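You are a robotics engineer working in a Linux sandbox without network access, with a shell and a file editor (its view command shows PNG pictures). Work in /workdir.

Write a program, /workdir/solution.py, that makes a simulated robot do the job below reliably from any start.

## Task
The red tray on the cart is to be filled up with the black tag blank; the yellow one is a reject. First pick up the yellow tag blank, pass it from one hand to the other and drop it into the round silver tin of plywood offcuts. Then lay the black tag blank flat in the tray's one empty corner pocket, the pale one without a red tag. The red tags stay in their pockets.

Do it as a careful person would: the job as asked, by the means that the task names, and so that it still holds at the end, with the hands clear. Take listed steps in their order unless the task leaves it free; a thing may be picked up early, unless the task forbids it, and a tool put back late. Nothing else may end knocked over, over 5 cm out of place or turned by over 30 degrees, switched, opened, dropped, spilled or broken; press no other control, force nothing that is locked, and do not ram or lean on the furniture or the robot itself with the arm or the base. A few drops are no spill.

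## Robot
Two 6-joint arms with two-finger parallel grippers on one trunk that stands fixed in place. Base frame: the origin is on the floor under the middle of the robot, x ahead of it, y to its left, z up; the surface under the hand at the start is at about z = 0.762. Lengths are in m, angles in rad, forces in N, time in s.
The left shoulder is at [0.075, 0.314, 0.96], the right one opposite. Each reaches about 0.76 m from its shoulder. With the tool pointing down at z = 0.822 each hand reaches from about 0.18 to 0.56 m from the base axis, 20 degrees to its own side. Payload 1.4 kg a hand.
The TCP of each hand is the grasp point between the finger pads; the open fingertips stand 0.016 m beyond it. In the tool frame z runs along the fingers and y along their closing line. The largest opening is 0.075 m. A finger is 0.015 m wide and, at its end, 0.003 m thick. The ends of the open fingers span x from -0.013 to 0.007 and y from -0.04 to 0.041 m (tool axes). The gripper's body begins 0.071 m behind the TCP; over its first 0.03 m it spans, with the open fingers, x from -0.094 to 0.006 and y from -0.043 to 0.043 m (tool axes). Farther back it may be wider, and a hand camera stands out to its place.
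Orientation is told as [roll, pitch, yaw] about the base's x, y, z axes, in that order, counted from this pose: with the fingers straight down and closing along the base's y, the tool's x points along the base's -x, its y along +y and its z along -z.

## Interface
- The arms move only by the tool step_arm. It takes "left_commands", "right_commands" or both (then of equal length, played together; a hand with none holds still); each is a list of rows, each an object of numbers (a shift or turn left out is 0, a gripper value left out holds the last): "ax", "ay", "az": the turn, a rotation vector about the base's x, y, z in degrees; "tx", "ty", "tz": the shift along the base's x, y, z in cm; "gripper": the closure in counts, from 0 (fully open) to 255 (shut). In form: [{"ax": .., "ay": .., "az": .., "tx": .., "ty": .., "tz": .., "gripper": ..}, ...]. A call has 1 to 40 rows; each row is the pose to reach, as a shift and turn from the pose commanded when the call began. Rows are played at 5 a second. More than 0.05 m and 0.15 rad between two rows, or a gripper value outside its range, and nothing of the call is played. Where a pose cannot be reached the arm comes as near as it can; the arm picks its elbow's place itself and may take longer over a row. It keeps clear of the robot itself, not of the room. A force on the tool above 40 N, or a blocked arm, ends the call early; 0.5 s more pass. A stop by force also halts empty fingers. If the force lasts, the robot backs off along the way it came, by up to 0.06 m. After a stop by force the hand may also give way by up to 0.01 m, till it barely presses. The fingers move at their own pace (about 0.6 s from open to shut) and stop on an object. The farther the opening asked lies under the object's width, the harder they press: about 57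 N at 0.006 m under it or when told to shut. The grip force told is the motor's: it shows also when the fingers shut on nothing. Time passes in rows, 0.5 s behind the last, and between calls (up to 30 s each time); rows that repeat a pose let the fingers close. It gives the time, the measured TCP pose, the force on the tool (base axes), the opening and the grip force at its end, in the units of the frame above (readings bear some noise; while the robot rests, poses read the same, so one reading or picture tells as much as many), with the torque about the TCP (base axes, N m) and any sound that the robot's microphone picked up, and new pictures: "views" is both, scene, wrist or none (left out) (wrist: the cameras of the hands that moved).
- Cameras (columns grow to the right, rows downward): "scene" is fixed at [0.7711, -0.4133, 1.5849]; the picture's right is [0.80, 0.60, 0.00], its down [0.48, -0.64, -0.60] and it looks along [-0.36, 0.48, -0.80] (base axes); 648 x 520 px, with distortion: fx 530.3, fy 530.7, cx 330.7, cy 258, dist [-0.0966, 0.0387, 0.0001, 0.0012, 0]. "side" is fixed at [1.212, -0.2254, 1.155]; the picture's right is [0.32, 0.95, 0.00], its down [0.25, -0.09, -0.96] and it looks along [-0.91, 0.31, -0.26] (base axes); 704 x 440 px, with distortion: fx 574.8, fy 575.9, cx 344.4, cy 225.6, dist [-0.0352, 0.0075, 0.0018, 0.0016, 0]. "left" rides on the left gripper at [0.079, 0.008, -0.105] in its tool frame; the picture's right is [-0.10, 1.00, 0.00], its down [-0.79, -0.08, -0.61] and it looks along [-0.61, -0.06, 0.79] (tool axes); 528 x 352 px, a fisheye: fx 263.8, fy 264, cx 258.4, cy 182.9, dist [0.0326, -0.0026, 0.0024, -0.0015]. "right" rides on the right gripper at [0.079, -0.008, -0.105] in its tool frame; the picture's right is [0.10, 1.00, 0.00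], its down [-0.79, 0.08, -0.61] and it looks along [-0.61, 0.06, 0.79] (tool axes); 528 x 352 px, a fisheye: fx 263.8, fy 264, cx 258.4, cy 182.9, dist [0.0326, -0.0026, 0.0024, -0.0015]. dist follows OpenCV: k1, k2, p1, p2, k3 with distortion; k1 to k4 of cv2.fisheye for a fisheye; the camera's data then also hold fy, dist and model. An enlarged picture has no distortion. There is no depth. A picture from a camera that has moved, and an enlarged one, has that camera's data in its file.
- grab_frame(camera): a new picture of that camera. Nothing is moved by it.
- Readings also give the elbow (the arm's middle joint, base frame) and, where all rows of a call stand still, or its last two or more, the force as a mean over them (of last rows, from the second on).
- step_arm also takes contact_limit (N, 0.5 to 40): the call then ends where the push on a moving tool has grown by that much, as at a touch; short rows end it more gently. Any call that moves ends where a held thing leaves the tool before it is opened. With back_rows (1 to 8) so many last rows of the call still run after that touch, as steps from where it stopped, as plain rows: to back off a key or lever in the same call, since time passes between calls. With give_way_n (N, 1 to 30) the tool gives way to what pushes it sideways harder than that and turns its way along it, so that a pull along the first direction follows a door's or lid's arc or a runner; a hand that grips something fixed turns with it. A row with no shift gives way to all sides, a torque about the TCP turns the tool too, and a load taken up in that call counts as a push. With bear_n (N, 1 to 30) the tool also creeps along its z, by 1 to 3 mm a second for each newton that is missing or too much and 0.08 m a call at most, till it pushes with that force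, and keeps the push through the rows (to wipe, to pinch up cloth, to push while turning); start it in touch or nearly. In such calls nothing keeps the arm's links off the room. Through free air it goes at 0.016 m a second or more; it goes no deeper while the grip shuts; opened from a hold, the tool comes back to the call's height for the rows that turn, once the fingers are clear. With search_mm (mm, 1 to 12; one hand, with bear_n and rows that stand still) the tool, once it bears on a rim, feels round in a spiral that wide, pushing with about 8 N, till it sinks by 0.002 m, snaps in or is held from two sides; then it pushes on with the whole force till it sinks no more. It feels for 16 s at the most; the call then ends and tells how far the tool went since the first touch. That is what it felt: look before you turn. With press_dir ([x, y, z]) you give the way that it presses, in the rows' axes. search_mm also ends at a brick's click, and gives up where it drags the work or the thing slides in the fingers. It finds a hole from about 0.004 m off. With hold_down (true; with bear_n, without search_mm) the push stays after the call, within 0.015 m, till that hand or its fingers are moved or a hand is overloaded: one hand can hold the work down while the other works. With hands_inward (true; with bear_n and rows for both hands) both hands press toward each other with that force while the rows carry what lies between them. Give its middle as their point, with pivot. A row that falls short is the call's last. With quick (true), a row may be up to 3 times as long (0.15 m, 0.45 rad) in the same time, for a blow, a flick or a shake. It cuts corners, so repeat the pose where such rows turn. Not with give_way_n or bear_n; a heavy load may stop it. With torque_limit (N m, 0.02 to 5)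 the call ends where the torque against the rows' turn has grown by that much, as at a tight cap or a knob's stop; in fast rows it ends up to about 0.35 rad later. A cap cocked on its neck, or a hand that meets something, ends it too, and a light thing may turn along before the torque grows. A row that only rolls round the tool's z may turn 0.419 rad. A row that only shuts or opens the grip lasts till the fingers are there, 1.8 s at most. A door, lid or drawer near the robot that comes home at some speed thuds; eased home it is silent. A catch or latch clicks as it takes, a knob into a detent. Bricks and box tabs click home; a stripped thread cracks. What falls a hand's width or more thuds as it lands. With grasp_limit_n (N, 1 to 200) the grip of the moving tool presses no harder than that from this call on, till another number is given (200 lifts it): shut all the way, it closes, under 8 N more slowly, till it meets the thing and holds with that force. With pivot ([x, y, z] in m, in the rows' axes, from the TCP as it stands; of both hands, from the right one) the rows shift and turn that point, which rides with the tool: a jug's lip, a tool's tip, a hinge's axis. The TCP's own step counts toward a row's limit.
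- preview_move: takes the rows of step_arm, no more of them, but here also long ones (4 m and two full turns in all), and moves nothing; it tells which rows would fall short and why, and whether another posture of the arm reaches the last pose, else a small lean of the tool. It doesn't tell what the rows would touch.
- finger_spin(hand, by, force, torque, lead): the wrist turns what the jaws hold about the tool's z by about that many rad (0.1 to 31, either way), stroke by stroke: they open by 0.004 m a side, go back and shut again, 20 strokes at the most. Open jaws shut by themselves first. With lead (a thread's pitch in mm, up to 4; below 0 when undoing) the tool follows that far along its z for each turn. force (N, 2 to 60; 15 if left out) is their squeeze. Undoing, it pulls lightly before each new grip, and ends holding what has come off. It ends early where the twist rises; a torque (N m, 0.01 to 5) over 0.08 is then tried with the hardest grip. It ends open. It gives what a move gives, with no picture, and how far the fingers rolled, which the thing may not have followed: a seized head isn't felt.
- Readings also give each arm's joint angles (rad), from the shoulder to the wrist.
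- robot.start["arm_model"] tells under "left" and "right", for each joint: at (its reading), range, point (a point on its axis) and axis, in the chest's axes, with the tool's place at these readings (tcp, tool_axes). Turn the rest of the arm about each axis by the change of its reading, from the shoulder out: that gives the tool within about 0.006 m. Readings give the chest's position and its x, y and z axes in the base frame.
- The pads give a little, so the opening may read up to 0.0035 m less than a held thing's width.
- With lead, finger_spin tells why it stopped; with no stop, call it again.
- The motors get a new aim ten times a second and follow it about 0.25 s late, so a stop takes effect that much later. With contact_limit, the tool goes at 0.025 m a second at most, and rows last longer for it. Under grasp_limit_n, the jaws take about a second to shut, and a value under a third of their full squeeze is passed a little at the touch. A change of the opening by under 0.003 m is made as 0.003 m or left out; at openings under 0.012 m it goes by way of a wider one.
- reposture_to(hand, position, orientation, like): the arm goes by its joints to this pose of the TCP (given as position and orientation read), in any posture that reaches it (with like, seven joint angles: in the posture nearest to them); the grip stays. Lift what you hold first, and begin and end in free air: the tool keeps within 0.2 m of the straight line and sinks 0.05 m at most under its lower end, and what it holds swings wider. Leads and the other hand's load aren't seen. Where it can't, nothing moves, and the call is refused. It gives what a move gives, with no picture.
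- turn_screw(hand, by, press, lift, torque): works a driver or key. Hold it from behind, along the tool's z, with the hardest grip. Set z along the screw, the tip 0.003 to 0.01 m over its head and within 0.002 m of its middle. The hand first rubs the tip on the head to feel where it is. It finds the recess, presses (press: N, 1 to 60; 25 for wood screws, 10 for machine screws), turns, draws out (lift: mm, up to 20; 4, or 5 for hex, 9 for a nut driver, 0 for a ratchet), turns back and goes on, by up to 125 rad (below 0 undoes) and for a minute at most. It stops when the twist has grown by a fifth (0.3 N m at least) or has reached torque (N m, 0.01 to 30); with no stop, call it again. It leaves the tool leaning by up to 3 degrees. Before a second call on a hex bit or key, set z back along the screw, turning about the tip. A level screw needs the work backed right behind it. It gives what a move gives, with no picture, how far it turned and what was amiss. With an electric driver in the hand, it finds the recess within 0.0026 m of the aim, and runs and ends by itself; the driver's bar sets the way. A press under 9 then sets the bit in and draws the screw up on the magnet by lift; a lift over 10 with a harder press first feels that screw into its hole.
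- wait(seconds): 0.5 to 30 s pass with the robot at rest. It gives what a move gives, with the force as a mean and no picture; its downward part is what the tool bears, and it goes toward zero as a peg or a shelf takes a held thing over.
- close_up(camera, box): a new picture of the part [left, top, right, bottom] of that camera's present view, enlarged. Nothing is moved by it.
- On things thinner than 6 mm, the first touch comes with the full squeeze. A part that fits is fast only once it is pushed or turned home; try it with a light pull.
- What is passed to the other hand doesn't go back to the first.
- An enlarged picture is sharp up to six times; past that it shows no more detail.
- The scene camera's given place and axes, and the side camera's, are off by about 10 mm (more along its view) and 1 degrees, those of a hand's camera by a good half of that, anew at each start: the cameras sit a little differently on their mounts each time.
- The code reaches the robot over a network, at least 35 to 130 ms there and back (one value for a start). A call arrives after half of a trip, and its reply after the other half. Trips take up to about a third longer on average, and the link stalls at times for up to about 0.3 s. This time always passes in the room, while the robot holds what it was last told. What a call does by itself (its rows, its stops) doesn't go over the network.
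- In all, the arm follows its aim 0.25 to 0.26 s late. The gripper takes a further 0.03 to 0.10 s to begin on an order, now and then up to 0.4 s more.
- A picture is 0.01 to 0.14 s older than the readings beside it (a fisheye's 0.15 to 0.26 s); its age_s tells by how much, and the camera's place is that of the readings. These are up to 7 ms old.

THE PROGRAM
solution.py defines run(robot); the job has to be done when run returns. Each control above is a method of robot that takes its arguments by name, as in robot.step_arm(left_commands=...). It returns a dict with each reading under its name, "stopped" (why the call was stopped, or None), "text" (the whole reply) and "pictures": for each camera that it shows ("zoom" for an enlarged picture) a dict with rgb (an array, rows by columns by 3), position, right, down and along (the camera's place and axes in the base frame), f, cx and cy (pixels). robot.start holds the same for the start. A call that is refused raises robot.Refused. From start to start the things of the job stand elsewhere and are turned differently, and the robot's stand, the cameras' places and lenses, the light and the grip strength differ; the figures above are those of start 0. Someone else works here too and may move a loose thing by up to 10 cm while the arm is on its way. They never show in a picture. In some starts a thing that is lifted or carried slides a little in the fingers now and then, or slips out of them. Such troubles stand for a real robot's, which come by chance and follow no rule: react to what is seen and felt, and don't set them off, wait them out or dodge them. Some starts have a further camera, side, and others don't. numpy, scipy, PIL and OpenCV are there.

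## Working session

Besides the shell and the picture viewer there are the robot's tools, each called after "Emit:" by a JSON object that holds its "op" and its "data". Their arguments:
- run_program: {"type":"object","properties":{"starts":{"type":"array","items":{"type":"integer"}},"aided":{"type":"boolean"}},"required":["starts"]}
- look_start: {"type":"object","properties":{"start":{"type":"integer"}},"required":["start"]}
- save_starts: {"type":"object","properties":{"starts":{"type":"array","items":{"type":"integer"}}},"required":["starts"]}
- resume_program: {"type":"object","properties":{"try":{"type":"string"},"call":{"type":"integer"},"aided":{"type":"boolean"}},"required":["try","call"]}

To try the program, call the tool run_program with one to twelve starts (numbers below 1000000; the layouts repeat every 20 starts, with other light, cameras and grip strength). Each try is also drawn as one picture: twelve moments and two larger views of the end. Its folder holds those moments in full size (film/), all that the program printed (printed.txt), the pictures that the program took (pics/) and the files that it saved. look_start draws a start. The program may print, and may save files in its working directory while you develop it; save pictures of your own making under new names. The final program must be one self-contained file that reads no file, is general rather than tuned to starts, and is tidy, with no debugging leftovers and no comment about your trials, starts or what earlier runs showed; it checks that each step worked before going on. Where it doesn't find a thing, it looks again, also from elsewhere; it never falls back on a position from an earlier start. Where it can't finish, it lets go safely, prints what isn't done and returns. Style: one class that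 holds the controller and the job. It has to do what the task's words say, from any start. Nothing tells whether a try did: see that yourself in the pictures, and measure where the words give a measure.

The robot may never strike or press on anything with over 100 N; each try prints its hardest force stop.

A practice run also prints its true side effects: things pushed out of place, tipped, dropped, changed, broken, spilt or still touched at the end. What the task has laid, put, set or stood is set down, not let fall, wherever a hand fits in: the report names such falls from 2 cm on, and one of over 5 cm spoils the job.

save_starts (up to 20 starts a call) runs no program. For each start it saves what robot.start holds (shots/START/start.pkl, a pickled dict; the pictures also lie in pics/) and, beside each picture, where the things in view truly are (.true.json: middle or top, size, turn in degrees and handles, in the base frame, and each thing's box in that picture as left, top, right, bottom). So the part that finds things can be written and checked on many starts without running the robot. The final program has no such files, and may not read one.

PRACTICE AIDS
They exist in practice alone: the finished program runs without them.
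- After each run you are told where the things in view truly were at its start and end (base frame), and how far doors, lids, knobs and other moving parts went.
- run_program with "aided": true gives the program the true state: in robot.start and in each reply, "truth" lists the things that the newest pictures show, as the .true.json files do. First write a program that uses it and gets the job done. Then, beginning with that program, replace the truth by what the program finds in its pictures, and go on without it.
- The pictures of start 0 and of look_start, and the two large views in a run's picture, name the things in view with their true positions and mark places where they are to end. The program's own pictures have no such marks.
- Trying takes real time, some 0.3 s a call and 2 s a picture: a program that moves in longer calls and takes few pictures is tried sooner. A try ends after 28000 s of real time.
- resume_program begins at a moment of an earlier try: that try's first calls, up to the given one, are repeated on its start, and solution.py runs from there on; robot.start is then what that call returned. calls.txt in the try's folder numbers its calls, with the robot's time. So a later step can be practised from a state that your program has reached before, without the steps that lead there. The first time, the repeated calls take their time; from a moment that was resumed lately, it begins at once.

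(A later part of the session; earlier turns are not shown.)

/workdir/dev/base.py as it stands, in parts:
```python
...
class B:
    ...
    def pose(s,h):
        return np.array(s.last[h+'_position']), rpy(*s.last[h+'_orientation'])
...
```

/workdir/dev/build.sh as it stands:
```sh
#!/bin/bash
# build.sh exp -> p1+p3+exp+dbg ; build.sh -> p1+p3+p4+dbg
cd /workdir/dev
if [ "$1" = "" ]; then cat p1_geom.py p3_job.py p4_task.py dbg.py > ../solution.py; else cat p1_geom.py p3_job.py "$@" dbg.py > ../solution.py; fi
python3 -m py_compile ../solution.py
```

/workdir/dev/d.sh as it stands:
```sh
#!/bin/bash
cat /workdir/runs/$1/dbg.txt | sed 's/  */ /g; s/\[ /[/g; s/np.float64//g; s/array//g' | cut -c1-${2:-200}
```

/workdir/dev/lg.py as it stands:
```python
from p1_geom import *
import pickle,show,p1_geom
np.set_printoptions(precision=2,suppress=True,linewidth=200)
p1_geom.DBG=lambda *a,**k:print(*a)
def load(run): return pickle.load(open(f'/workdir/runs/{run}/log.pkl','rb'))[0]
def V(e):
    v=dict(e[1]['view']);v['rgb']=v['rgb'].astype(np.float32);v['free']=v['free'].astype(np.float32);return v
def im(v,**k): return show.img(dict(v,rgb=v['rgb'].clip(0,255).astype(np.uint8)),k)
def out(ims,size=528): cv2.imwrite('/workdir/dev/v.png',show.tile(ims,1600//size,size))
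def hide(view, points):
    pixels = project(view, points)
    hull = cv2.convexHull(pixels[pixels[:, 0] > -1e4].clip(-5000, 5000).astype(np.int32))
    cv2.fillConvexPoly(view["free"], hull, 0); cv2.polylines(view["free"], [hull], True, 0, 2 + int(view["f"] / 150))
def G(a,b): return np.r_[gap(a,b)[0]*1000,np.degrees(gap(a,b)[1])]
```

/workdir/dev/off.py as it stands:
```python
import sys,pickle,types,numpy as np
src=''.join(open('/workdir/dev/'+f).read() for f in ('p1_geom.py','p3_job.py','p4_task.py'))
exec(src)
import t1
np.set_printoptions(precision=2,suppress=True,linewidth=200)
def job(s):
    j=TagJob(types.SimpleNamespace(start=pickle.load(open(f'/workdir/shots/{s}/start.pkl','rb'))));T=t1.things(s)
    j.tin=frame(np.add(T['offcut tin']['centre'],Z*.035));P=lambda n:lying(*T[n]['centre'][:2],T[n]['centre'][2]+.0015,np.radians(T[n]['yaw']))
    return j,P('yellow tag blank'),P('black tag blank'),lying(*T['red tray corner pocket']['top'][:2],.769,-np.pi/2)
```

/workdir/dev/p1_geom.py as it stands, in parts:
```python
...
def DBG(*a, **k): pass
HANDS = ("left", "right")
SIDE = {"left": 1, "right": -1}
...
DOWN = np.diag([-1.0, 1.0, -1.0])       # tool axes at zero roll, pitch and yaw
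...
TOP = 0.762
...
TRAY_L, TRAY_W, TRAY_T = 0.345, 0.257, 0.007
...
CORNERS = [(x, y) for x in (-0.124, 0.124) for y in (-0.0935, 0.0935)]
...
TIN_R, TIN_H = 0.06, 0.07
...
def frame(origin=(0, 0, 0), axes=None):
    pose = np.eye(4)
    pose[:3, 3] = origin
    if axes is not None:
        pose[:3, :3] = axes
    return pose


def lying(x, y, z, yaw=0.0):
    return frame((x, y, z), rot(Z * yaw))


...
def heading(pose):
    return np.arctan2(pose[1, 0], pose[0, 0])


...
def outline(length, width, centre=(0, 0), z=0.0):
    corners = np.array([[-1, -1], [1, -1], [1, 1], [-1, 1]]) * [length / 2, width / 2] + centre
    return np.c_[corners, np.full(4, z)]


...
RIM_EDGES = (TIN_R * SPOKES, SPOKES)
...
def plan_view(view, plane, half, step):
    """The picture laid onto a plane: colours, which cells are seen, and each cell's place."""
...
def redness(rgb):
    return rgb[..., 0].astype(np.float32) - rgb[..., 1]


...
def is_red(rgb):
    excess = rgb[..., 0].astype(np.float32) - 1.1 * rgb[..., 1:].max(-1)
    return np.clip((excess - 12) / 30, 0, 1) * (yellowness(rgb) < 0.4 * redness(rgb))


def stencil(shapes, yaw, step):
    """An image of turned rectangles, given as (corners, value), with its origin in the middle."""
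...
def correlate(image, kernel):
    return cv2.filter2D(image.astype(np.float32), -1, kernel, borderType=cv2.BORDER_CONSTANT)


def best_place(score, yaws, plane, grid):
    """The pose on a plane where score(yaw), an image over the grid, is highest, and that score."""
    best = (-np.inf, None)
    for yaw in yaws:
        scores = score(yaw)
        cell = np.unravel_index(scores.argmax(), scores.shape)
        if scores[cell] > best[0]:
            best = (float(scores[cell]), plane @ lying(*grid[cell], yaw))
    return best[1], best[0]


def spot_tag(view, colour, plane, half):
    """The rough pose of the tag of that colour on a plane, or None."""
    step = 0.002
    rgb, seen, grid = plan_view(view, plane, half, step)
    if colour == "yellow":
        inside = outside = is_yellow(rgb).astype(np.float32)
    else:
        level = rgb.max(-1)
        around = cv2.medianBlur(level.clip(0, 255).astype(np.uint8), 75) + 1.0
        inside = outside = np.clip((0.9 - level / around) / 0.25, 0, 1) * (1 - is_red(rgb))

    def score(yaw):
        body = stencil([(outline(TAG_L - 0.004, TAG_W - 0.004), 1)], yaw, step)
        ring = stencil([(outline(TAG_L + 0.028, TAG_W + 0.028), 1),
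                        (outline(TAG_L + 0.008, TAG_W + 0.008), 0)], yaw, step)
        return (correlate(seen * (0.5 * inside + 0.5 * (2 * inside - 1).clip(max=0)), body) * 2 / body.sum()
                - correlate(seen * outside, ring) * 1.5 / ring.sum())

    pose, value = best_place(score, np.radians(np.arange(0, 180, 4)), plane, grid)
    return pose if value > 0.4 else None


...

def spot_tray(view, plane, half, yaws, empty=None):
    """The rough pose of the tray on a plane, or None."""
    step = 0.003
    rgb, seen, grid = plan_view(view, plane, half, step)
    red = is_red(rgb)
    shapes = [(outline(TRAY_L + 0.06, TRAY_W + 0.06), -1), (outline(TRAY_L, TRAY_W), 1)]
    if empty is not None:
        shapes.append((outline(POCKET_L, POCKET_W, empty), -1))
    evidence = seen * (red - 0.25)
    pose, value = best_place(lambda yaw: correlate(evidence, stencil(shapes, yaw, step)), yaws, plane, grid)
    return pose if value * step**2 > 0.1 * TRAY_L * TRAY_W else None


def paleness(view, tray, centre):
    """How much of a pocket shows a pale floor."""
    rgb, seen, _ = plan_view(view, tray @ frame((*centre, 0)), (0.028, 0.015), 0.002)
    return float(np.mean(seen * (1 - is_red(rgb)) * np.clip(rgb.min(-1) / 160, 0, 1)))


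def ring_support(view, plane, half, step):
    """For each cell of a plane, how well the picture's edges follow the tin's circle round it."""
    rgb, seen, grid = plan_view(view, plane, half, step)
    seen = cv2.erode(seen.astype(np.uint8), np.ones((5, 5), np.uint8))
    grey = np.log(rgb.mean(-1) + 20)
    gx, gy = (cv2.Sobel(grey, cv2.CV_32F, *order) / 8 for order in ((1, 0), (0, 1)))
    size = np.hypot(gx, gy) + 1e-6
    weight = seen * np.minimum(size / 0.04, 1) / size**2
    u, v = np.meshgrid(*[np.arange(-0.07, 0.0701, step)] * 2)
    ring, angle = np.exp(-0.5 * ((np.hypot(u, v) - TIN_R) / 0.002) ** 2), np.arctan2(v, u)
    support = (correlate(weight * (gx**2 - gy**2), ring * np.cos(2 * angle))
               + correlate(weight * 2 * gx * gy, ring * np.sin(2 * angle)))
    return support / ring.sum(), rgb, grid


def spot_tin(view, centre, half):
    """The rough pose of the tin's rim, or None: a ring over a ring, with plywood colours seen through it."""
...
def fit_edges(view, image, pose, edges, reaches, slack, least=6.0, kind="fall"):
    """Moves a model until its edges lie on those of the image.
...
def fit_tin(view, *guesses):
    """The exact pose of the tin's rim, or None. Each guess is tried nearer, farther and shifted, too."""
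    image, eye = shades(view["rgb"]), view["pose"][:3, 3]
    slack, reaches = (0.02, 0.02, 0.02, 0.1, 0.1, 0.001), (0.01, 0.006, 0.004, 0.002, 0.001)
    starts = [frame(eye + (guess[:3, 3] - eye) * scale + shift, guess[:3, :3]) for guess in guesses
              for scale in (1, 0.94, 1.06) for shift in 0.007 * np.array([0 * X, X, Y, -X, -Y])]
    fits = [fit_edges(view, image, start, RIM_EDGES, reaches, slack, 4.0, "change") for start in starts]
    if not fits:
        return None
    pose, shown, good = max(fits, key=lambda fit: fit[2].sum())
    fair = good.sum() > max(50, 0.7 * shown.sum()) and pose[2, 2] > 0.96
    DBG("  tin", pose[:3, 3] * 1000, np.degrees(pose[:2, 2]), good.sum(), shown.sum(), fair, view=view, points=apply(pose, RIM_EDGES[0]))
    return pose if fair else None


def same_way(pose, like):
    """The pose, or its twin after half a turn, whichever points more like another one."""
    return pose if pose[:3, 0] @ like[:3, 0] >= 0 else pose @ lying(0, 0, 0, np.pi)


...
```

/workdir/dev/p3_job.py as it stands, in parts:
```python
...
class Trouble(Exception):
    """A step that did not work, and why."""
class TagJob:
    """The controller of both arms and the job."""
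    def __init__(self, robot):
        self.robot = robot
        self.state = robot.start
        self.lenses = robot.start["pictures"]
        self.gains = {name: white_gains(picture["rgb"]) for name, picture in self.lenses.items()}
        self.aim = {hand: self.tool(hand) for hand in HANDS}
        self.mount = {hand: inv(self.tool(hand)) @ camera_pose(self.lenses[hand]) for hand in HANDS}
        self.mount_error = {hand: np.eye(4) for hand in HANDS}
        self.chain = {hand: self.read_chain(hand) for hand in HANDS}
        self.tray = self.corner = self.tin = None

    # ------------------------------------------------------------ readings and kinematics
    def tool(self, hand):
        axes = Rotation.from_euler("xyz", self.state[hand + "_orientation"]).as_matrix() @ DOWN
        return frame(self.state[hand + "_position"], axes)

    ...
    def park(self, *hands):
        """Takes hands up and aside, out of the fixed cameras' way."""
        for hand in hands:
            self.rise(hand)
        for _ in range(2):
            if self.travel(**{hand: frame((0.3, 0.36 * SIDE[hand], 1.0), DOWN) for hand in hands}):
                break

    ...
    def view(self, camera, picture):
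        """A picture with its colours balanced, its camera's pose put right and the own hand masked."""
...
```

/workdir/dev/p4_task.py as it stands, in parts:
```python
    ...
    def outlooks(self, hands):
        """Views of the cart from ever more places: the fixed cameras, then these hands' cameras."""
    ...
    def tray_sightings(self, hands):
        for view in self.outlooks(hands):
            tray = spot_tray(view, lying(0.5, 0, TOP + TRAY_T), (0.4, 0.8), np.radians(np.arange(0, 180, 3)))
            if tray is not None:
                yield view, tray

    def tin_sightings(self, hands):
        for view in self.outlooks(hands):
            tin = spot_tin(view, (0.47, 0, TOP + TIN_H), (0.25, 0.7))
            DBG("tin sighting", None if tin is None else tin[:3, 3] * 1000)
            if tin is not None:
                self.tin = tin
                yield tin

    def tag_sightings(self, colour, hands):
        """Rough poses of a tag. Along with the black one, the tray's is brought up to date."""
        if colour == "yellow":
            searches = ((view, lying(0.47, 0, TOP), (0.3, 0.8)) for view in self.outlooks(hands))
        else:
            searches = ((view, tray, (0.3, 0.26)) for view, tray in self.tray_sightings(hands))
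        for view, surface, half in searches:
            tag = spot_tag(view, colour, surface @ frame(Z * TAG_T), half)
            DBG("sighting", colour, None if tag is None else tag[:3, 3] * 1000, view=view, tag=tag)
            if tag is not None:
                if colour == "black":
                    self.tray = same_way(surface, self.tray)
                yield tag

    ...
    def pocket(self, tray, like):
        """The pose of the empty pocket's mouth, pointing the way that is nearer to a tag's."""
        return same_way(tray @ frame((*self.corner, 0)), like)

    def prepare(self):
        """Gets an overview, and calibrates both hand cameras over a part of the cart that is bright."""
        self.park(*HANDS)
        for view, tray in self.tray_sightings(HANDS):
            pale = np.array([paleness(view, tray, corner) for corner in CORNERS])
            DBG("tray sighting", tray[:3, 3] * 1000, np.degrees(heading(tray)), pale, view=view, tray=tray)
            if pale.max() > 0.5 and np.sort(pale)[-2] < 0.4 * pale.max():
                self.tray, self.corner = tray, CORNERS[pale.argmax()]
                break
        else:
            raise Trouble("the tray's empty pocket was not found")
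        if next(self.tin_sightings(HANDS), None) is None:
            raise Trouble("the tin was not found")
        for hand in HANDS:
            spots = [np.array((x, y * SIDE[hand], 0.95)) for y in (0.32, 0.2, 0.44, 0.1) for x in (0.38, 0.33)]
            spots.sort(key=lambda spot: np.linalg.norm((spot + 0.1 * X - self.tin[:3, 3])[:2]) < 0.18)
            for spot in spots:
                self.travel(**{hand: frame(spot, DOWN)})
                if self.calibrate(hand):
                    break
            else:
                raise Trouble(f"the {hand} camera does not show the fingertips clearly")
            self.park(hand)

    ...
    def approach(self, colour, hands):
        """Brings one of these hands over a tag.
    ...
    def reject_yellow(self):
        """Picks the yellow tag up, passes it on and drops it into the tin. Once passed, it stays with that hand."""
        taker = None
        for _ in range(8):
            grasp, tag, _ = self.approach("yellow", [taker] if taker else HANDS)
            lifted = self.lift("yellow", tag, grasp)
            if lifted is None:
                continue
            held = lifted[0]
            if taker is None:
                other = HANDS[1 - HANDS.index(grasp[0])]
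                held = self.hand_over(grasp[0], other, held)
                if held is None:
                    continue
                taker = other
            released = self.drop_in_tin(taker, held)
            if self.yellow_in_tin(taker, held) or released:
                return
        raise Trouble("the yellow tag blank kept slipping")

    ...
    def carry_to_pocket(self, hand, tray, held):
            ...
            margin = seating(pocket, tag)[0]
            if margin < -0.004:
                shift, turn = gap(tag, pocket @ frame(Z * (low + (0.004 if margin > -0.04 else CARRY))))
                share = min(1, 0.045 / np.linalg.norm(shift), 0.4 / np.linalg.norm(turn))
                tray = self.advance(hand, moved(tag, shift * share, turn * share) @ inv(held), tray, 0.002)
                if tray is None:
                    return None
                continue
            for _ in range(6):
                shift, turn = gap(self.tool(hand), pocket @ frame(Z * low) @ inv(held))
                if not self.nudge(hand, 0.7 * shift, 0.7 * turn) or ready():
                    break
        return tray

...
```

View /workdir/dev/v.png

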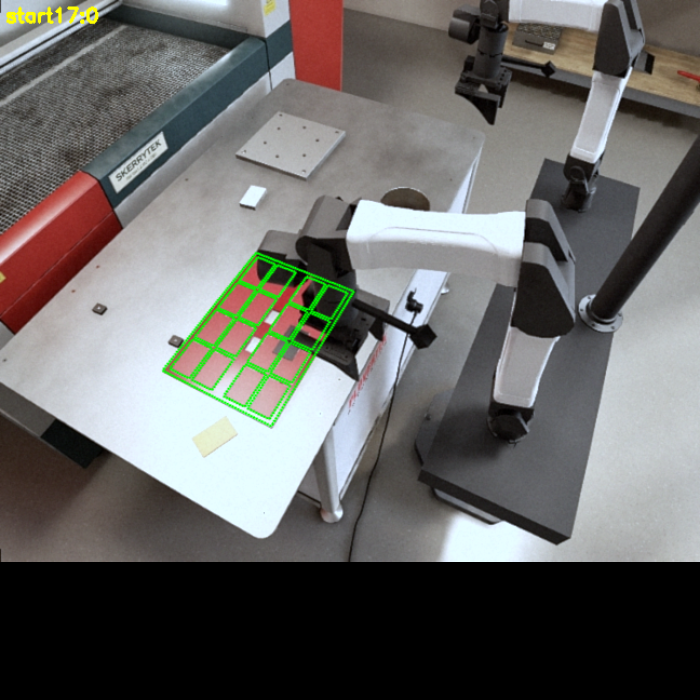

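```bash
cd /workdir/dev; cat > t4.py <<'E'
from off import *
import show
ims=[]
for s in range(20):
    j,y,b,p=job(s)
    print(s,{c:np.round(j.lenses[c]['position'],2).tolist() for c in ('scene','side') if c in j.lenses},'hands',j.tool('left')[:3,3],j.tool('right')[:3,3],'tray',(p[:2,3]+(.094,.124)),'tin',j.tin[:2,3],'y',y[:2,3])
    ims.append(j.lenses['scene']['rgb'][:,:,::-1].copy());cv2.putText(ims[-1],str(s),(5,40),0,1.4,(0,255,255),3)
ims=[cv2.resize(i,(324,260),interpolation=cv2.INTER_AREA) for i in ims]
cv2.imwrite('v.png',np.vstack([np.hstack(ims[i:i+5]) for i in range(0,20,5)]))
E
python3 t4.py
```

```text
0 {'scene': [0.77, -0.41, 1.58], 'side': [1.21, -0.23, 1.16]} hands [0.23 0.5  1.02] [ 0.4  -0.3   0.88] tray [0.52 0.14] tin [ 0.57 -0.13] y [0.54 0.38]
1 {'scene': [0.58, -0.6, 1.49], 'side': [1.17, 0.28, 1.2]} hands [0.28 0.18 1.02] [ 0.26 -0.07  1.02] tray [0.44 0.1 ] tin [ 0.42 -0.25] y [0.4  0.48]
2 {'scene': [0.92, -0.13, 1.63], 'side': [0.38, 0.83, 1.27]} hands [0.26 0.09 1.02] [ 0.27 -0.19  1.02] tray [ 0.47 -0.03] tin [ 0.45 -0.37] y [0.28 0.33]
3 {'scene': [0.67, -0.47, 1.55], 'side': [1.19, 0.09, 1.16]} hands [0.24 0.35 1.02] [ 0.39 -0.3   0.88] tray [0.52 0.26] tin [ 0.43 -0.07] y [0.33 0.53]
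4 {'scene': [0.62, 0.61, 1.69], 'side': [1.09, -0.3, 1.22]} hands [0.17 0.53 1.02] [ 0.4  -0.3   0.88] tray [0.52 0.22] tin [ 0.41 -0.05] y [0.39 0.54]
5 {'scene': [1.06, 0.14, 1.45], 'side': [1.23, -0.7, 1.17]} hands [0.29 0.16 1.02] [ 0.27 -0.06  1.02] tray [0.51 0.05] tin [ 0.45 -0.21] y [0.41 0.45]
6 {'scene': [0.88, -0.18, 1.64], 'side': [1.41, -0.59, 1.18]} hands [0.26 0.09 1.02] [ 0.29 -0.16  1.02] tray [0.46 0.05] tin [ 0.49 -0.3 ] y [0.37 0.3 ]
7 {'scene': [1.38, 0.14, 1.71], 'side': [1.15, -0.29, 1.21]} hands [0.29 0.17 1.02] [ 0.4  -0.3   0.89] tray [0.52 0.14] tin [ 0.47 -0.27] y [0.48 0.49]
8 {'scene': [1.32, 0.31, 1.79], 'side': [1.35, 0.85, 1.26]} hands [0.31 0.24 1.02] [ 0.4  -0.3   0.88] tray [0.45 0.1 ] tin [ 0.47 -0.27] y [0.37 0.5 ]
9 {'scene': [0.78, -0.42, 1.51], 'side': [1.13, 0.25, 1.24]} hands [0.31 0.24 1.02] [ 0.4  -0.3   0.88] tray [0.52 0.1 ] tin [ 0.49 -0.17] y [0.36 0.4 ]
10 {'scene': [0.85, 0.68, 1.81], 'side': [1.03, 0.39, 1.32]} hands [0.31 0.3  1.02] [ 0.3  -0.26  1.02] tray [ 0.52 -0.11] tin [ 0.47 -0.45] y [0.42 0.2 ]
11 {'scene': [0.81, -0.5, 1.56], 'side': [0.96, 0.45, 1.23]} hands [0.31 0.3  1.02] [ 0.32 -0.23  1.02] tray [ 0.52 -0.06] tin [ 0.43 -0.38] y [0.34 0.22]
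12 {'scene': [0.45, 0.61, 1.65], 'side': [1.46, 0.55, 1.22]} hands [0.28 0.43 1.02] [ 0.28 -0.18  1.02] tray [ 0.52 -0.03] tin [ 0.4  -0.43] y [0.46 0.36]
13 {'scene': [0.71, 0.73, 1.64], 'side': [1.27, 0.1, 1.22]} hands [0.17 0.54 1.02] [ 0.39 -0.3   0.88] tray [0.52 0.25] tin [ 0.4  -0.08] y [0.5 0.6]
14 {'scene': [0.65, 0.66, 1.54], 'side': [1.17, 0.03, 1.16]} hands [0.22 0.5  1.02] [ 0.4  -0.3   0.88] tray [0.52 0.17] tin [ 0.49 -0.13] y [0.33 0.33]
15 {'scene': [1.04, 0.05, 1.51], 'side': [0.75, 0.82, 1.15]} hands [0.3  0.15 1.02] [ 0.39 -0.3   0.88] tray [0.48 0.1 ] tin [ 0.48 -0.22] y [0.46 0.39]
16 {'scene': [1.04, -0.02, 1.56], 'side': [1.34, 0.7, 1.21]} hands [0.26 0.06 1.02] [ 0.3  -0.15  1.02] tray [ 0.52 -0.05] tin [ 0.56 -0.31] y [0.48 0.25]
17 {'scene': [0.15, 0.69, 1.66], 'side': [1.23, -0.76, 1.27]} hands [0.18 0.53 1.02] [ 0.4  -0.3   0.88] tray [0.57 0.28] tin [ 0.43 -0.14] y [0.53 0.52]
18 {'scene': [0.84, 0.45, 1.56], 'side': [1.17, 0.23, 1.1]} hands [0.26 0.3  1.02] [ 0.4  -0.3   0.88] tray [0.47 0.21] tin [ 0.46 -0.12] y [0.36 0.44]
19 {'scene': [0.52, 0.54, 1.67], 'side': [1.25, -0.18, 1.12]} hands [0.28 0.44 1.02] [ 0.29 -0.17  1.02] tray [ 0.62 -0.02] tin [ 0.48 -0.29] y [0.55 0.25]
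```

View /workdir/dev/v.png

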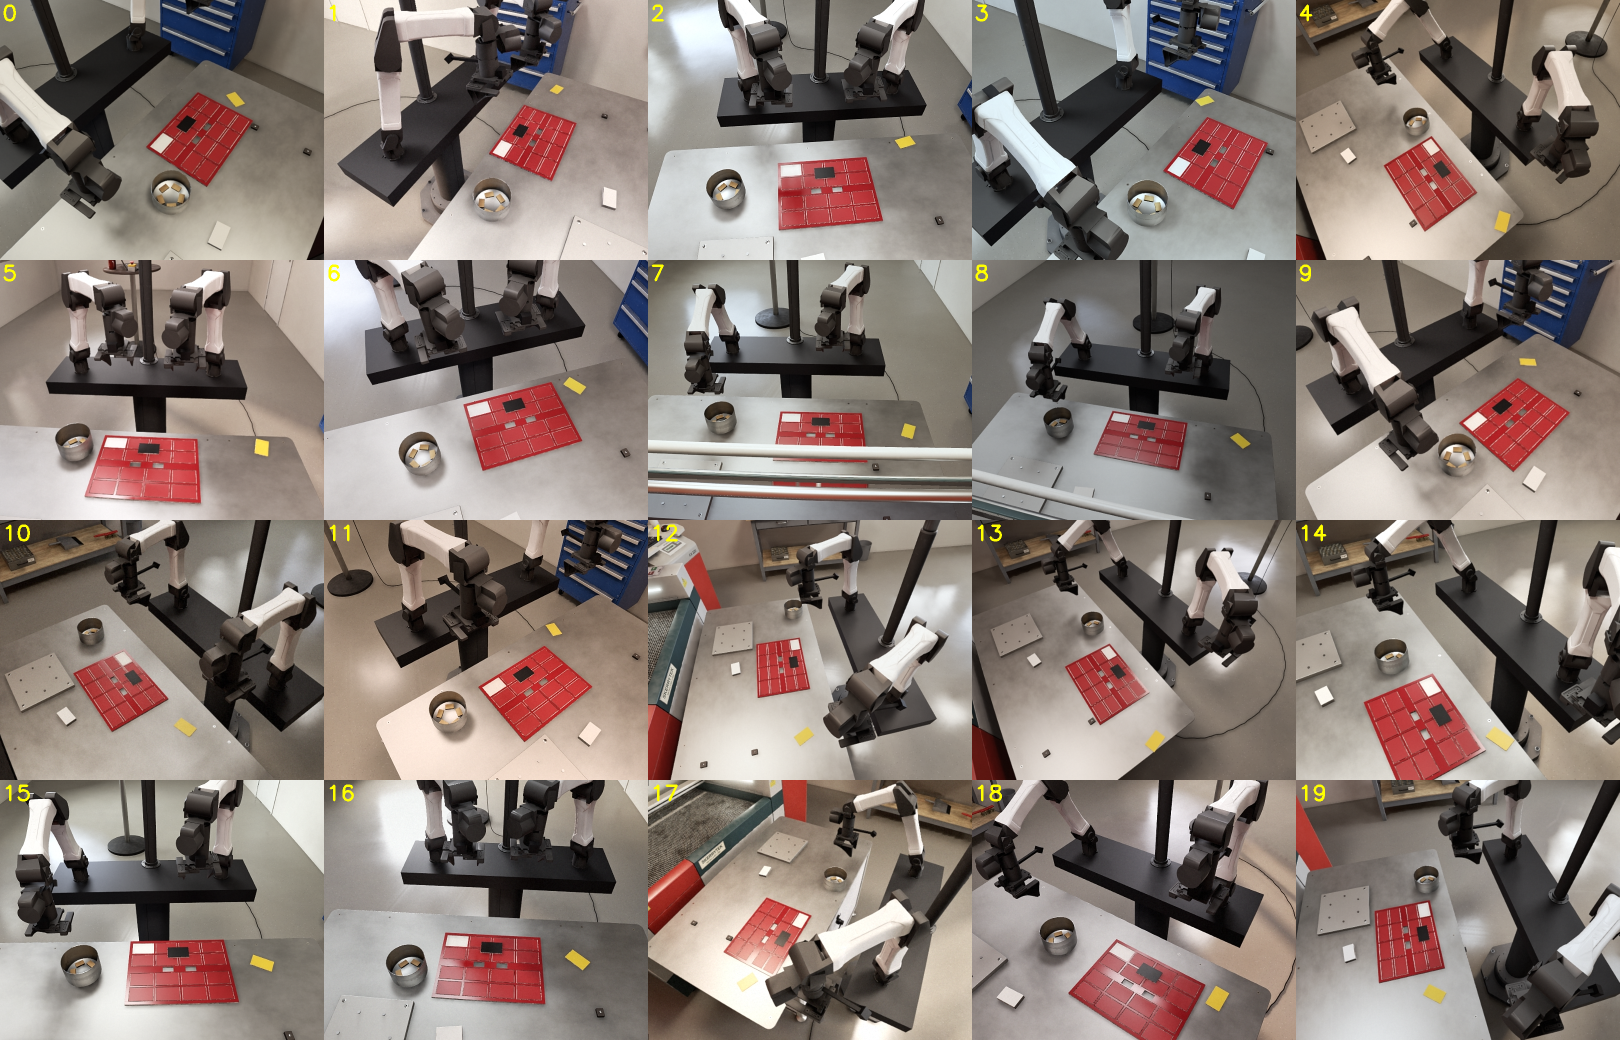

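```bash
cd /workdir/dev; ./d.sh 014_start4 | sed -n 36,56p; python3 show.py s=400 014_start4:37,38,39,41,42,43,44,46
```

```text
[77|35] before [394.5 -22.4 881.2]
[79|36] pinched 0.002 [395.3 -22.2 881.8]
[90|37] tin [390.05 -30.17 808.92] [-0.29 -0. ] 22 120 False
[90|38] tin [403.85 -54.57 743.27] [3.19 -3.72] 91 120 True
[95|39] tin [410.68 -54.93 753.57] [4.9 -0.36] 65 93 False
[103|40] tin sighting [396. -36. 832.]
[109|41] tin [403.49 -40.36 810.95] [-0.66 1.04] 23 120 False
[109|42] tin [404.03 -54.51 743.41] [3.52 -3.61] 93 120 True
[114|43] tin [411.26 -53.56 748.7 ] [3.06 -2.82] 61 95 False
[114|44] tin [426.14 5.51 704.74] [2.01 -0.3 ] 48 95 False
[122|45] tin sighting [404. -50. 832.]
[129|46] tin [407.25 -52.76 819.83] [2.19 2.39] 96 120 True
[130|47] tin [411.32 -55.12 819.74] [2.81 0.16] 72 102 True
[132|48] tin [412.39 -54.7 818.8 ] [2.07 -0.68] 85 90 True
[133|49] tin [414.17 -55.09 819.99] [2.7 -0.59] 79 81 True
[133|50] release [-1.42 -0.29 1.45] [-0.5, 0.4, 3.0]
[135|51] tin [413.78 -55.05 819.89] [2.46 -0.34] 79 83 True
[135|52] released [-2.2, -0.6, 1.3] False
[140|53] tin [407.73 -53.63 822.53] [4.75 -0.06] 87 118 True
[146|54] yellow area 1.384
[146|55] sighting black [436. 225. 772.]
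```

View /workdir/dev/v.png

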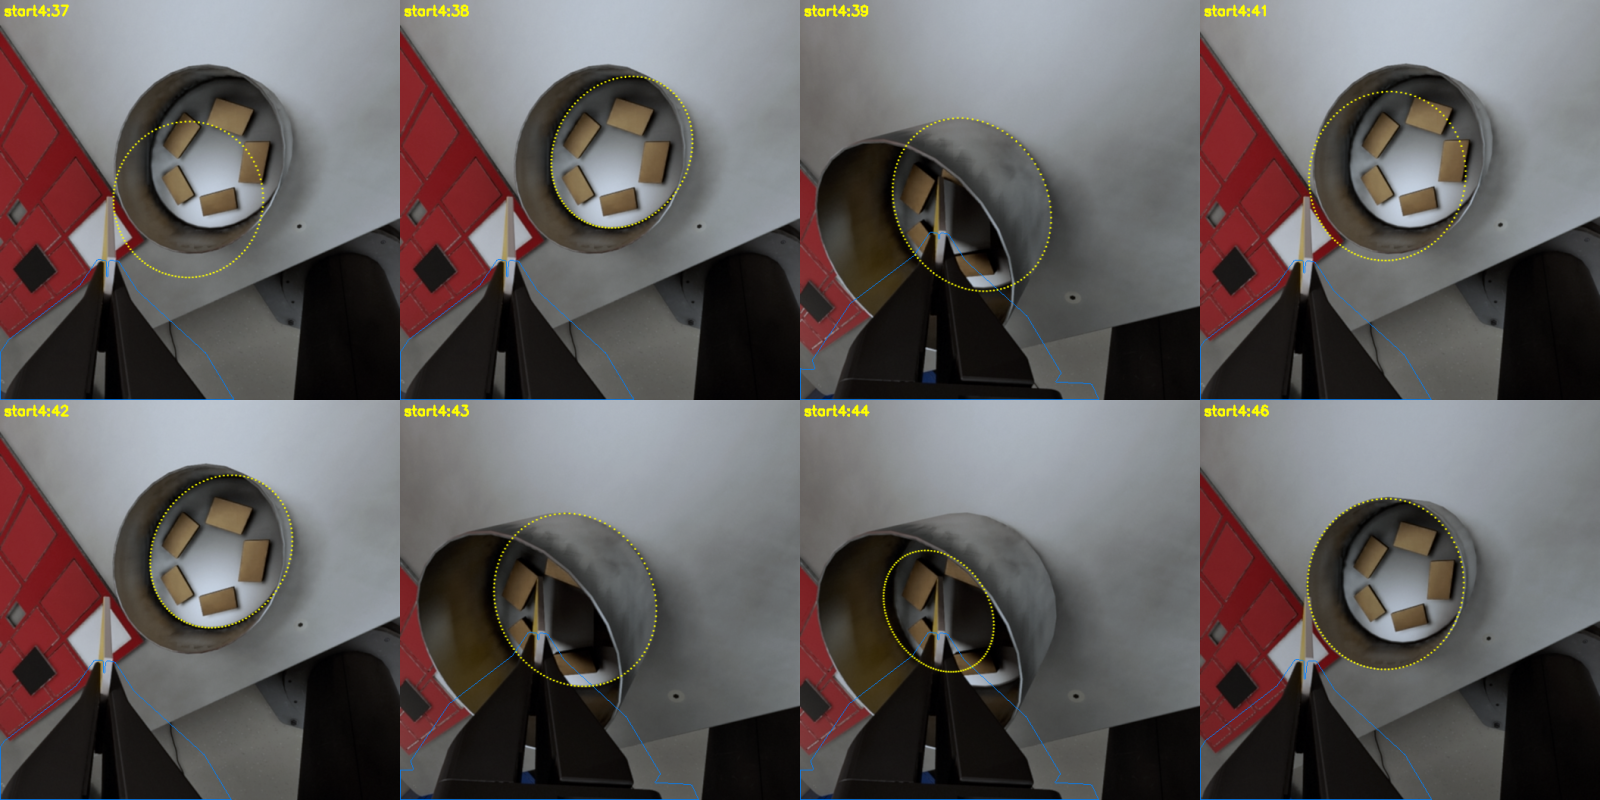

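```bash
cd /workdir/dev; python3 - <<'E'
s=open('p1_geom.py').read()
old='''    fits = [fit_edges(view, image, start, RIM_EDGES, reaches, slack, 4.0, "change") for start in starts]
    if not fits:
'''
new='''    fits = [fit_edges(view, image, start, RIM_EDGES, reaches, slack, 4.0, "change") for start in starts]
    fits = [fit for fit in fits if abs(fit[0][2, 3] - TOP - TIN_H) < TIN_H / 2]     # lower down lies its foot
    if not fits:
'''
assert old in s
open('p1_geom.py','w').write(s.replace(old,new))
E
cat > t5.py <<'E'
from lg import *
import glob,time,sys
p1_geom.DBG=lambda *a,**k:None
rng=np.random.default_rng(0)
def see(view,guess):
    tin = fit_tin(view, guess);how=1
    if tin is None:
        rough = [spot_tin(view, guess[:3, 3] + Z * up, 0.14) for up in np.arange(-0.042, 0.043, 0.014)]
        tin = fit_tin(view, *[frame(pose[:3, 3], guess[:3, :3]) for pose in rough if pose is not None]);how=2
    return tin,how
for d in sorted(glob.glob('/workdir/runs/01[2-9]*')):
    run=d.split('/')[-1];L=load(run)
    g=[e[0][1] for e in L if e[0][0]=='tin sighting' and e[0][1] is not None][0]/1000
    idx=[i for i,e in enumerate(L) if e[0][0]=='  tin']
    for i in (idx[0],idx[-1]):
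        v=V(L[i]);o=[]
        for k in range(3):
            t=time.time();tin,how=see(v,frame(g+(k>0)*np.r_[rng.uniform(-.03,.03,2),0]))
            o.append(f'{how}:'+('None' if tin is None else str((tin[:3,3]*1000).round().astype(int))))
        print(run,i,*o,'%.1fs'%(time.time()-t))
E
python3 t5.py
```

```text
012_start1 33 1:[ 409 -259  806] 2:[ 409 -259  806] 2:[ 409 -259  806] 2.2s
012_start1 40 1:[ 405 -259  806] 2:[ 405 -259  806] 2:[ 406 -258  806] 2.6s
012_start6 35 1:[ 483 -302  819] 1:[ 483 -302  819] 2:[ 482 -303  819] 2.4s
012_start6 42 1:[ 482 -298  819] 2:[ 482 -298  819] 2:[ 482 -298  819] 2.5s
013_start0 37 1:[ 574 -126  828] 2:[ 574 -126  828] 1:[ 574 -126  828] 0.3s
013_start0 44 1:[ 573 -124  829] 1:[ 573 -124  829] 2:[ 573 -124  829] 2.6s
013_start19 28 1:[ 485 -300  827] 2:[ 485 -300  827] 2:[ 485 -300  827] 2.5s
013_start19 35 1:[ 486 -299  828] 1:[ 486 -299  828] 2:[ 485 -299  827] 2.5s
013_start7 41 1:[ 468 -267  826] 2:[ 468 -267  826] 2:[ 468 -267  826] 2.4s
013_start7 48 1:[ 468 -267  827] 1:[ 468 -267  827] 2:[ 468 -267  827] 2.4s
014_start17 39 2:[ 427 -133  830] 2:[ 427 -132  831] 2:[ 427 -132  831] 2.7s
014_start17 48 2:[ 427 -129  828] 2:[ 427 -129  828] 2:[ 427 -129  828] 2.4s
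014_start2 35 2:[ 448 -373  815] 2:[ 448 -373  816] 2:[ 448 -374  815] 2.7s
014_start2 44 2:[ 447 -373  816] 2:[ 447 -374  816] 1:[ 447 -374  816] 0.3s
014_start4 37 2:[407 -55 820] 2:[407 -55 820] 2:[407 -55 820] 2.9s
014_start4 53 2:[408 -54 823] 2:[408 -54 823] 2:[408 -54 823] 1.9s
014_start5 36 2:[ 448 -210  826] 2:[ 448 -210  825] 2:[ 448 -210  826] 2.4s
014_start5 45 2:[ 447 -210  828] 1:[ 447 -210  828] 2:[ 447 -210  828] 1.7s
014_start8 35 2:[ 479 -263  829] 1:[ 479 -263  828] 1:[ 479 -263  829] 0.3s
014_start8 43 1:[ 481 -258  829] 2:[ 479 -261  829] 2:[ 480 -260  829] 2.4s
014_start9 35 1:[ 495 -173  828] 2:[ 496 -173  828] 2:[ 495 -173  828] 2.3s
014_start9 42 1:[ 495 -171  828] 2:[ 495 -171  828] 1:[ 495 -171  828] 0.3s
```

```bash
cd /workdir/dev; sed -i 's|if abs(fit\[0\]\[2, 3\] - TOP - TIN_H) < TIN_H / 2\]     # lower down lies its foot|if fit[0][2, 3] > TOP + TIN_H / 3]      # a lower circle is its foot|' p1_geom.py; grep -n "its foot" p1_geom.py; cat > t6.py <<'E'
from off import *
for s in range(20):
    j,y,b,p=job(s);line=f'{s:2d}'
    for c in ('scene','side'):
        v=j.view(c,j.lenses[c])
        tray=spot_tray(v, lying(0.5, 0, TOP + TRAY_T), (0.4, 0.8), np.radians(np.arange(0, 180, 3)))
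        if tray is None: line+=' None';continue
        tray=same_way(tray,lying(0,0,0,np.pi/2))
        line+=f' | {((tray[:2,3]-p[:2,3]-(.094,.124))*1000).round().astype(int)} {np.degrees(heading(tray))-90:.0f}'
        o=[]
        for cc in [(-.124,.0935),(-.124,-.0935),(.124,-.0935),(.124,.0935)]:
            rgb, seen, _ = plan_view(v, tray @ frame((*cc, 0)), (0.028, 0.015), 0.002)
            o.append(f'{np.median(redness(rgb)/rgb[...,0]):.2f}/{np.mean(seen*is_red(rgb)):.1f}/{paleness(v,tray,cc):.1f}')
        line+=' '+' '.join(o)
    print(line)
E
python3 t6.py
```

```text
415:    fits = [fit for fit in fits if fit[0][2, 3] > TOP + TIN_H / 3]      # a lower circle is its foot
 0 | [3 2] 0 -0.02/0.0/1.0 0.73/1.0/0.0 0.74/1.0/0.0 0.76/1.0/0.0 | [-9 -1] 0 -0.00/0.0/1.0 0.73/1.0/0.0 0.70/1.0/0.0 0.66/1.0/0.0
 1 | [-20  -3] 0 -0.03/0.0/1.0 0.70/1.0/0.0 0.70/1.0/0.0 0.70/1.0/0.0 | [-2 -3] 0 -0.04/0.0/1.0 0.53/1.0/0.0 0.50/1.0/0.0 0.51/1.0/0.0
 2 | [  8 -15] 0 -0.03/0.0/1.0 0.60/1.0/0.0 0.69/1.0/0.0 0.71/1.0/0.0 | [-10  27] 0 -0.04/0.0/1.0 0.69/1.0/0.0 0.71/1.0/0.0 0.67/1.0/0.0
 3 | [-12 -20] 0 -0.03/0.0/1.0 0.69/1.0/0.0 0.69/1.0/0.0 0.70/1.0/0.0 | [-15 -20] 0 -0.02/0.0/1.0 0.65/1.0/0.0 0.71/1.0/0.0 0.71/1.0/0.0
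 4 | [-18   5] 0 -0.04/0.0/1.0 0.67/1.0/0.0 0.51/1.0/0.0 0.59/1.0/0.0 | [0 2] 0 -0.03/0.0/1.0 0.71/1.0/0.0 0.65/1.0/0.0 0.63/1.0/0.0
 5 | [14 -4] 0 -0.08/0.0/1.0 0.27/0.5/0.5 0.61/1.0/0.0 0.64/1.0/0.0 | [ 11 -31] 0 -0.06/0.0/1.0 0.65/1.0/0.0 0.60/1.0/0.0 0.59/1.0/0.0
 6 | [-10  11] 0 -0.03/0.0/1.0 0.68/1.0/0.0 0.71/1.0/0.0 0.72/1.0/0.0 | [-7  8] 0 -0.03/0.0/1.0 0.67/1.0/0.0 0.61/1.0/0.0 0.68/1.0/0.0
 7 | [-6 -9] 0 -0.03/0.0/1.0 -0.01/0.0/1.0 -0.01/0.0/1.0 0.72/1.0/0.0 | [-6 -6] 0 -0.05/0.0/1.0 0.69/1.0/0.0 0.68/1.0/0.0 0.68/1.0/0.0
 8 | [-15  21] 0 -0.03/0.0/1.0 0.39/1.0/0.0 0.57/1.0/0.0 0.67/1.0/0.0 | [-3  0] 0 -0.03/0.0/1.0 0.54/1.0/0.0 0.55/1.0/0.0 0.65/1.0/0.0
 9 | [ 2 -6] 0 -0.04/0.0/1.0 0.69/1.0/0.0 0.71/1.0/0.0 0.72/1.0/0.0 | [-16   3] 0 -0.04/0.0/1.0 0.51/1.0/0.0 nan/0.0/0.0 0.58/1.0/0.0
10 | [  0 -13] 0 -0.03/0.0/1.0 0.66/1.0/0.0 0.65/1.0/0.0 0.60/1.0/0.0 | [-3 -4] 0 -0.05/0.0/1.0 0.46/1.0/0.0 0.54/1.0/0.0 0.61/1.0/0.0
11 | [-3  1] 0 -0.05/0.0/1.0 0.66/1.0/0.0 0.68/1.0/0.0 0.70/1.0/0.0 | [-24 -32] 0 -0.05/0.0/1.0 0.34/1.0/0.0 nan/1.0/0.0 0.60/1.0/0.0
12 | [0 0] 0 -0.03/0.0/1.0 0.71/1.0/0.0 0.65/1.0/0.0 0.66/1.0/0.0 | [ 0 -3] 0 -0.01/0.0/1.0 0.15/0.0/1.0 0.42/1.0/0.0 0.42/1.0/0.0
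13 | [  9 -38] 0 -0.04/0.0/1.0 0.70/1.0/0.0 0.59/1.0/0.0 0.45/1.0/0.0 | [-3 -8] 0 -0.03/0.0/1.0 0.65/1.0/0.0 0.73/1.0/0.0 0.72/1.0/0.0
14 | [-6  4] 0 -0.04/0.0/1.0 0.69/1.0/0.0 nan/0.9/0.0 0.56/1.0/0.0 | [  3 -11] 0 -0.05/0.0/1.0 nan/0.2/0.0 nan/0.5/0.0 0.71/1.0/0.0
15 | [11  3] 0 -0.01/0.0/1.0 0.33/1.0/0.0 0.74/1.0/0.0 0.74/1.0/0.0 | [ 14 -15] 0 -0.06/0.0/1.0 0.64/1.0/0.0 0.53/1.0/0.0 0.65/1.0/0.0
16 | [  0 -11] 0 -0.01/0.0/1.0 0.32/0.9/0.1 0.70/1.0/0.0 0.71/1.0/0.0 | [24 10] 0 -0.03/0.0/1.0 0.64/1.0/0.0 0.62/0.7/0.3 0.56/1.0/0.0
17 | [ 4 -1] 0 -0.08/0.0/1.0 0.61/1.0/0.0 0.32/1.0/0.0 0.17/0.2/0.8 | [-14  29] 0 -0.03/0.0/1.0 0.64/1.0/0.0 0.59/1.0/0.0 0.57/1.0/0.0
18 | [11 -1] 0 -0.04/0.0/1.0 0.53/1.0/0.0 nan/0.6/0.0 0.63/1.0/0.0 | [-19  -7] 0 -0.06/0.0/1.0 0.37/0.7/0.2 0.71/1.0/0.0 0.73/1.0/0.0
19 | [  2 -14] 0 -0.03/0.0/1.0 0.74/1.0/0.0 0.65/1.0/0.0 0.67/1.0/0.0 | [ 38 -11] 0 -0.05/0.0/1.0 nan/0.0/0.0 nan/0.1/0.0 0.71/1.0/0.0/workdir/dev/t6.py:13: RuntimeWarning: invalid value encountered in divide
  o.append(f'{np.median(redness(rgb)/rgb[...,0]):.2f}/{np.mean(seen*is_red(rgb)):.1f}/{paleness(v,tray,cc):.1f}')
```

```bash
cd /workdir/dev; python3 - <<'E'
def sub(f,old,new):
    s=open(f).read();assert s.count(old)==1,(f,old,s.count(old));open(f,'w').write(s.replace(old,new))
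s=open('p1_geom.py').read()
old=s[s.index("def spot_tray("):s.index("def ring_support")]
new='''def spot_tray(view):
    """The rough pose of the tray on the cart, or None."""
    step, plane = 0.003, lying(0.5, 0, TOP + TRAY_T)
    rgb, seen, grid = plan_view(view, plane, (0.4, 0.8), step)
    evidence = seen * (is_red(rgb) - 0.25)
    shapes = [(outline(TRAY_L + 0.06, TRAY_W + 0.06), -1), (outline(TRAY_L, TRAY_W), 1)]
    pose, value = best_place(lambda yaw: correlate(evidence, stencil(shapes, yaw, step)), 3, plane, grid)
    return pose if value * step**2 > 0.1 * TRAY_L * TRAY_W else None


def pocket_shows(view, tray, centre):
    """How much of a pocket shows a red tag, however faint in the glare, and how much a pale floor."""
    rgb, seen, _ = plan_view(view, tray @ frame((*centre, 0)), (0.028, 0.015), 0.002)
    red = redness(rgb) > 0.1 * rgb[..., 0] + 3
    return np.mean(seen & red), np.mean(seen & ~red & (rgb.min(-1) > 80))


'''
sub('p1_geom.py',old,new)
sub('p1_geom.py','''def best_place(score, yaws, plane, grid):
    """The pose on a plane where score(yaw), an image over the grid, is highest, and that score."""
    best = (-np.inf, None)
    for yaw in yaws:
''','''def best_place(score, degrees, plane, grid):
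    """The pose on a plane where score(yaw), an image over the grid, is highest, and that score."""
    best = (-np.inf, None)
    for yaw in np.radians(np.arange(0, 180, degrees)):
''')
sub('p1_geom.py','best_place(score, np.radians(np.arange(0, 180, 4)), plane, grid)','best_place(score, 4, plane, grid)')
sub('p3_job.py','        self.tray = self.corner = self.tin = None\n','        self.tray, self.corner, self.tin = np.eye(4), None, None\n')
sub('p3_job.py','frame((0.3, 0.36 * SIDE[hand], 1.0), DOWN)','frame((0.19, 0.51 * SIDE[hand], 1.02), DOWN)')
sub('p4_task.py','''            tray = spot_tray(view, lying(0.5, 0, TOP + TRAY_T), (0.4, 0.8), np.radians(np.arange(0, 180, 3)))
            if tray is not None:
                yield view, tray
''','''            tray = spot_tray(view)
            if tray is not None:
                self.tray = same_way(tray, self.tray)
                yield view, self.tray
''')
sub('p4_task.py','''                if colour == "black":
                    self.tray = same_way(surface, self.tray)
''','')
s=open('p4_task.py').read()
old=s[s.index('        for view, tray in self.tray_sightings(HANDS):\n            pale'):s.index('        if next(self.tin_sightings(HANDS), None) is None:')]
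sub('p4_task.py',old,'''        self.corner = self.empty_corner()
''')
sub('p4_task.py','''    def prepare(self):''','''    def empty_corner(self):
        """The place of the tray's empty pocket. Glare looks pale, too, so the other three must have shown red."""
        shown = np.zeros((len(CORNERS), 2))
        for view, tray in self.tray_sightings(HANDS):
            shown = np.maximum(shown, [pocket_shows(view, tray, corner) for corner in CORNERS])
            DBG("tray sighting", tray[:3, 3] * 1000, np.degrees(heading(tray)), shown.ravel(), view=view, tray=tray)
            red, pale = shown.T
            if np.sum(red < 0.45) == 1 and pale[red.argmin()] > 0.5:
                return CORNERS[red.argmin()]
        raise Trouble("the tray's empty pocket was not found")

    def prepare(self):''')
sub('p4_task.py','''        for _ in range(8):
            grasp, tag, tray = self.approach("black", HANDS)''','''        for _ in range(6):
            grasp, tag, tray = self.approach("black", HANDS)''')
E
./build.sh; cat > t6.py <<'E'
from off import *
for s in range(20):
    j,y,b,p=job(s);line=f'{s:2d}'
    for c in ('scene','side','left','right'):
        v=j.view(c,j.lenses[c])
        tray=spot_tray(v)
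        if tray is None: line+=' | None';continue
        tray=same_way(tray,lying(0,0,0,np.pi/2))
        line+=f' | {((tray[:2,3]-p[:2,3]-(.094,.124))*1000).round().astype(int)} {np.degrees(heading(tray))-90:.0f} '
        line+=' '.join('%d%d'%tuple(min(9,int(x*10)) for x in pocket_shows(v,tray,cc)) for cc in [(-.124,.0935),(-.124,-.0935),(.124,-.0935),(.124,.0935)])
    print(line)
E
python3 t6.py
```

```text
 0 | [3 2] 0 09 90 90 90 | [-9 -1] 0 09 90 90 90 | [-24  38] -3 09 20 00 10 | [ 36 -10] -6 09 00 90 00
 1 | [-20  -3] 0 09 90 90 90 | [-2 -3] 0 09 90 90 90 | [ 16 -21] -3 09 00 90 81 | [-17 -51] -3 09 72 00 90
 2 | [  8 -15] 0 09 90 90 90 | [-10  27] 0 18 90 90 90 | [5 0] 0 09 00 90 90 | [-34   0] 3 09 81 20 90
 3 | [-12 -20] 0 09 90 90 90 | [-15 -20] 0 09 90 90 90 | [-6 16] 3 05 00 90 90 | [ 258 -917] 39 90 05 00 90
 4 | [-18   5] 0 09 90 90 90 | [0 2] 0 09 90 90 90 | [  6 -10] 6 09 00 10 00 | [12 -7] -6 00 90 90 00
 5 | [14 -4] 0 09 90 90 90 | [ 11 -31] 0 09 90 90 90 | [ 29 -10] 0 27 00 90 36 | [2 5] -3 09 90 00 90
 6 | [-10  11] 0 09 90 90 90 | [-7  8] 0 09 90 90 90 | [-7  5] 3 09 50 60 90 | [ -7 -37] -3 09 90 00 81
 7 | [-6 -9] 0 09 09 09 90 | [-6 -6] 0 09 90 90 90 | [39 24] 9 20 90 20 30 | [  0 -12] 0 09 30 90 00
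 8 | [-15  21] 0 09 90 90 90 | [-3  0] 0 09 90 90 90 | [-27  18] 0 09 40 90 63 | [-6  0] 0 09 90 80 00
 9 | [ 2 -6] 0 09 90 90 90 | [-16   3] 0 09 90 00 90 | [ -1 -12] -3 09 00 90 90 | [20 -3] -3 09 00 90 00
10 | [  0 -13] 0 09 90 90 90 | [-3 -4] 0 09 90 90 90 | [ 18 -67] 3 09 90 00 90 | [27  2] -3 09 90 00 90
11 | [-3  1] 0 09 90 90 90 | [-24 -32] 0 09 90 90 90 | [ 15 -32] 3 09 90 00 90 | [21 25] 21 90 90 60 54
12 | [0 0] 0 09 90 90 90 | [ 0 -3] 0 09 90 90 90 | [-45  15] -3 09 90 00 90 | [39 -3] 12 81 90 00 90
13 | [  9 -38] 0 09 90 90 90 | [-3 -8] 0 09 90 90 90 | [-21 -23] 0 09 00 20 00 | [  171 -1010] 51 00 90 60 00
14 | [-6  4] 0 09 90 80 90 | [  3 -11] 0 09 20 50 90 | [-36   4] 0 09 10 00 70 | [93 16] -3 90 50 90 00
15 | [11  3] 0 09 90 90 90 | [ 14 -15] 0 09 90 90 90 | [ -4 -15] 0 09 00 90 90 | [11  3] -3 09 40 90 00
16 | [  0 -11] 0 09 90 90 90 | [24 10] 0 09 90 72 90 | [ 9 -5] -6 09 00 90 90 | [-18  -2] -3 09 90 00 90
17 | [ 4 -1] 0 09 90 90 90 | [-14  29] 0 09 90 90 90 | [ 7 41] 0 00 00 00 90 | [43 14] 0 63 90 90 00
18 | [11 -1] 0 09 90 60 90 | [-19  -7] 0 09 90 90 90 | [-7  2] 3 09 00 90 90 | [-67 -58] -87 00 00 90 00
19 | [  2 -14] 0 09 90 90 90 | [ 38 -11] 0 09 00 00 90 | [ 80 -41] 87 50 00 40 18 | [-22   1] 3 09 90 00 80
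```

```bash
cd /workdir/dev; cat > exp.py <<'E'


def _exp(self):
    self.park(*HANDS)
    for view in self.outlooks(HANDS):
        DBG("outlook", view=view)
    print(list(self.lenses))
TagJob.run = _exp
E
./build.sh p4_task.py exp.py
```

```text
(no output)
```

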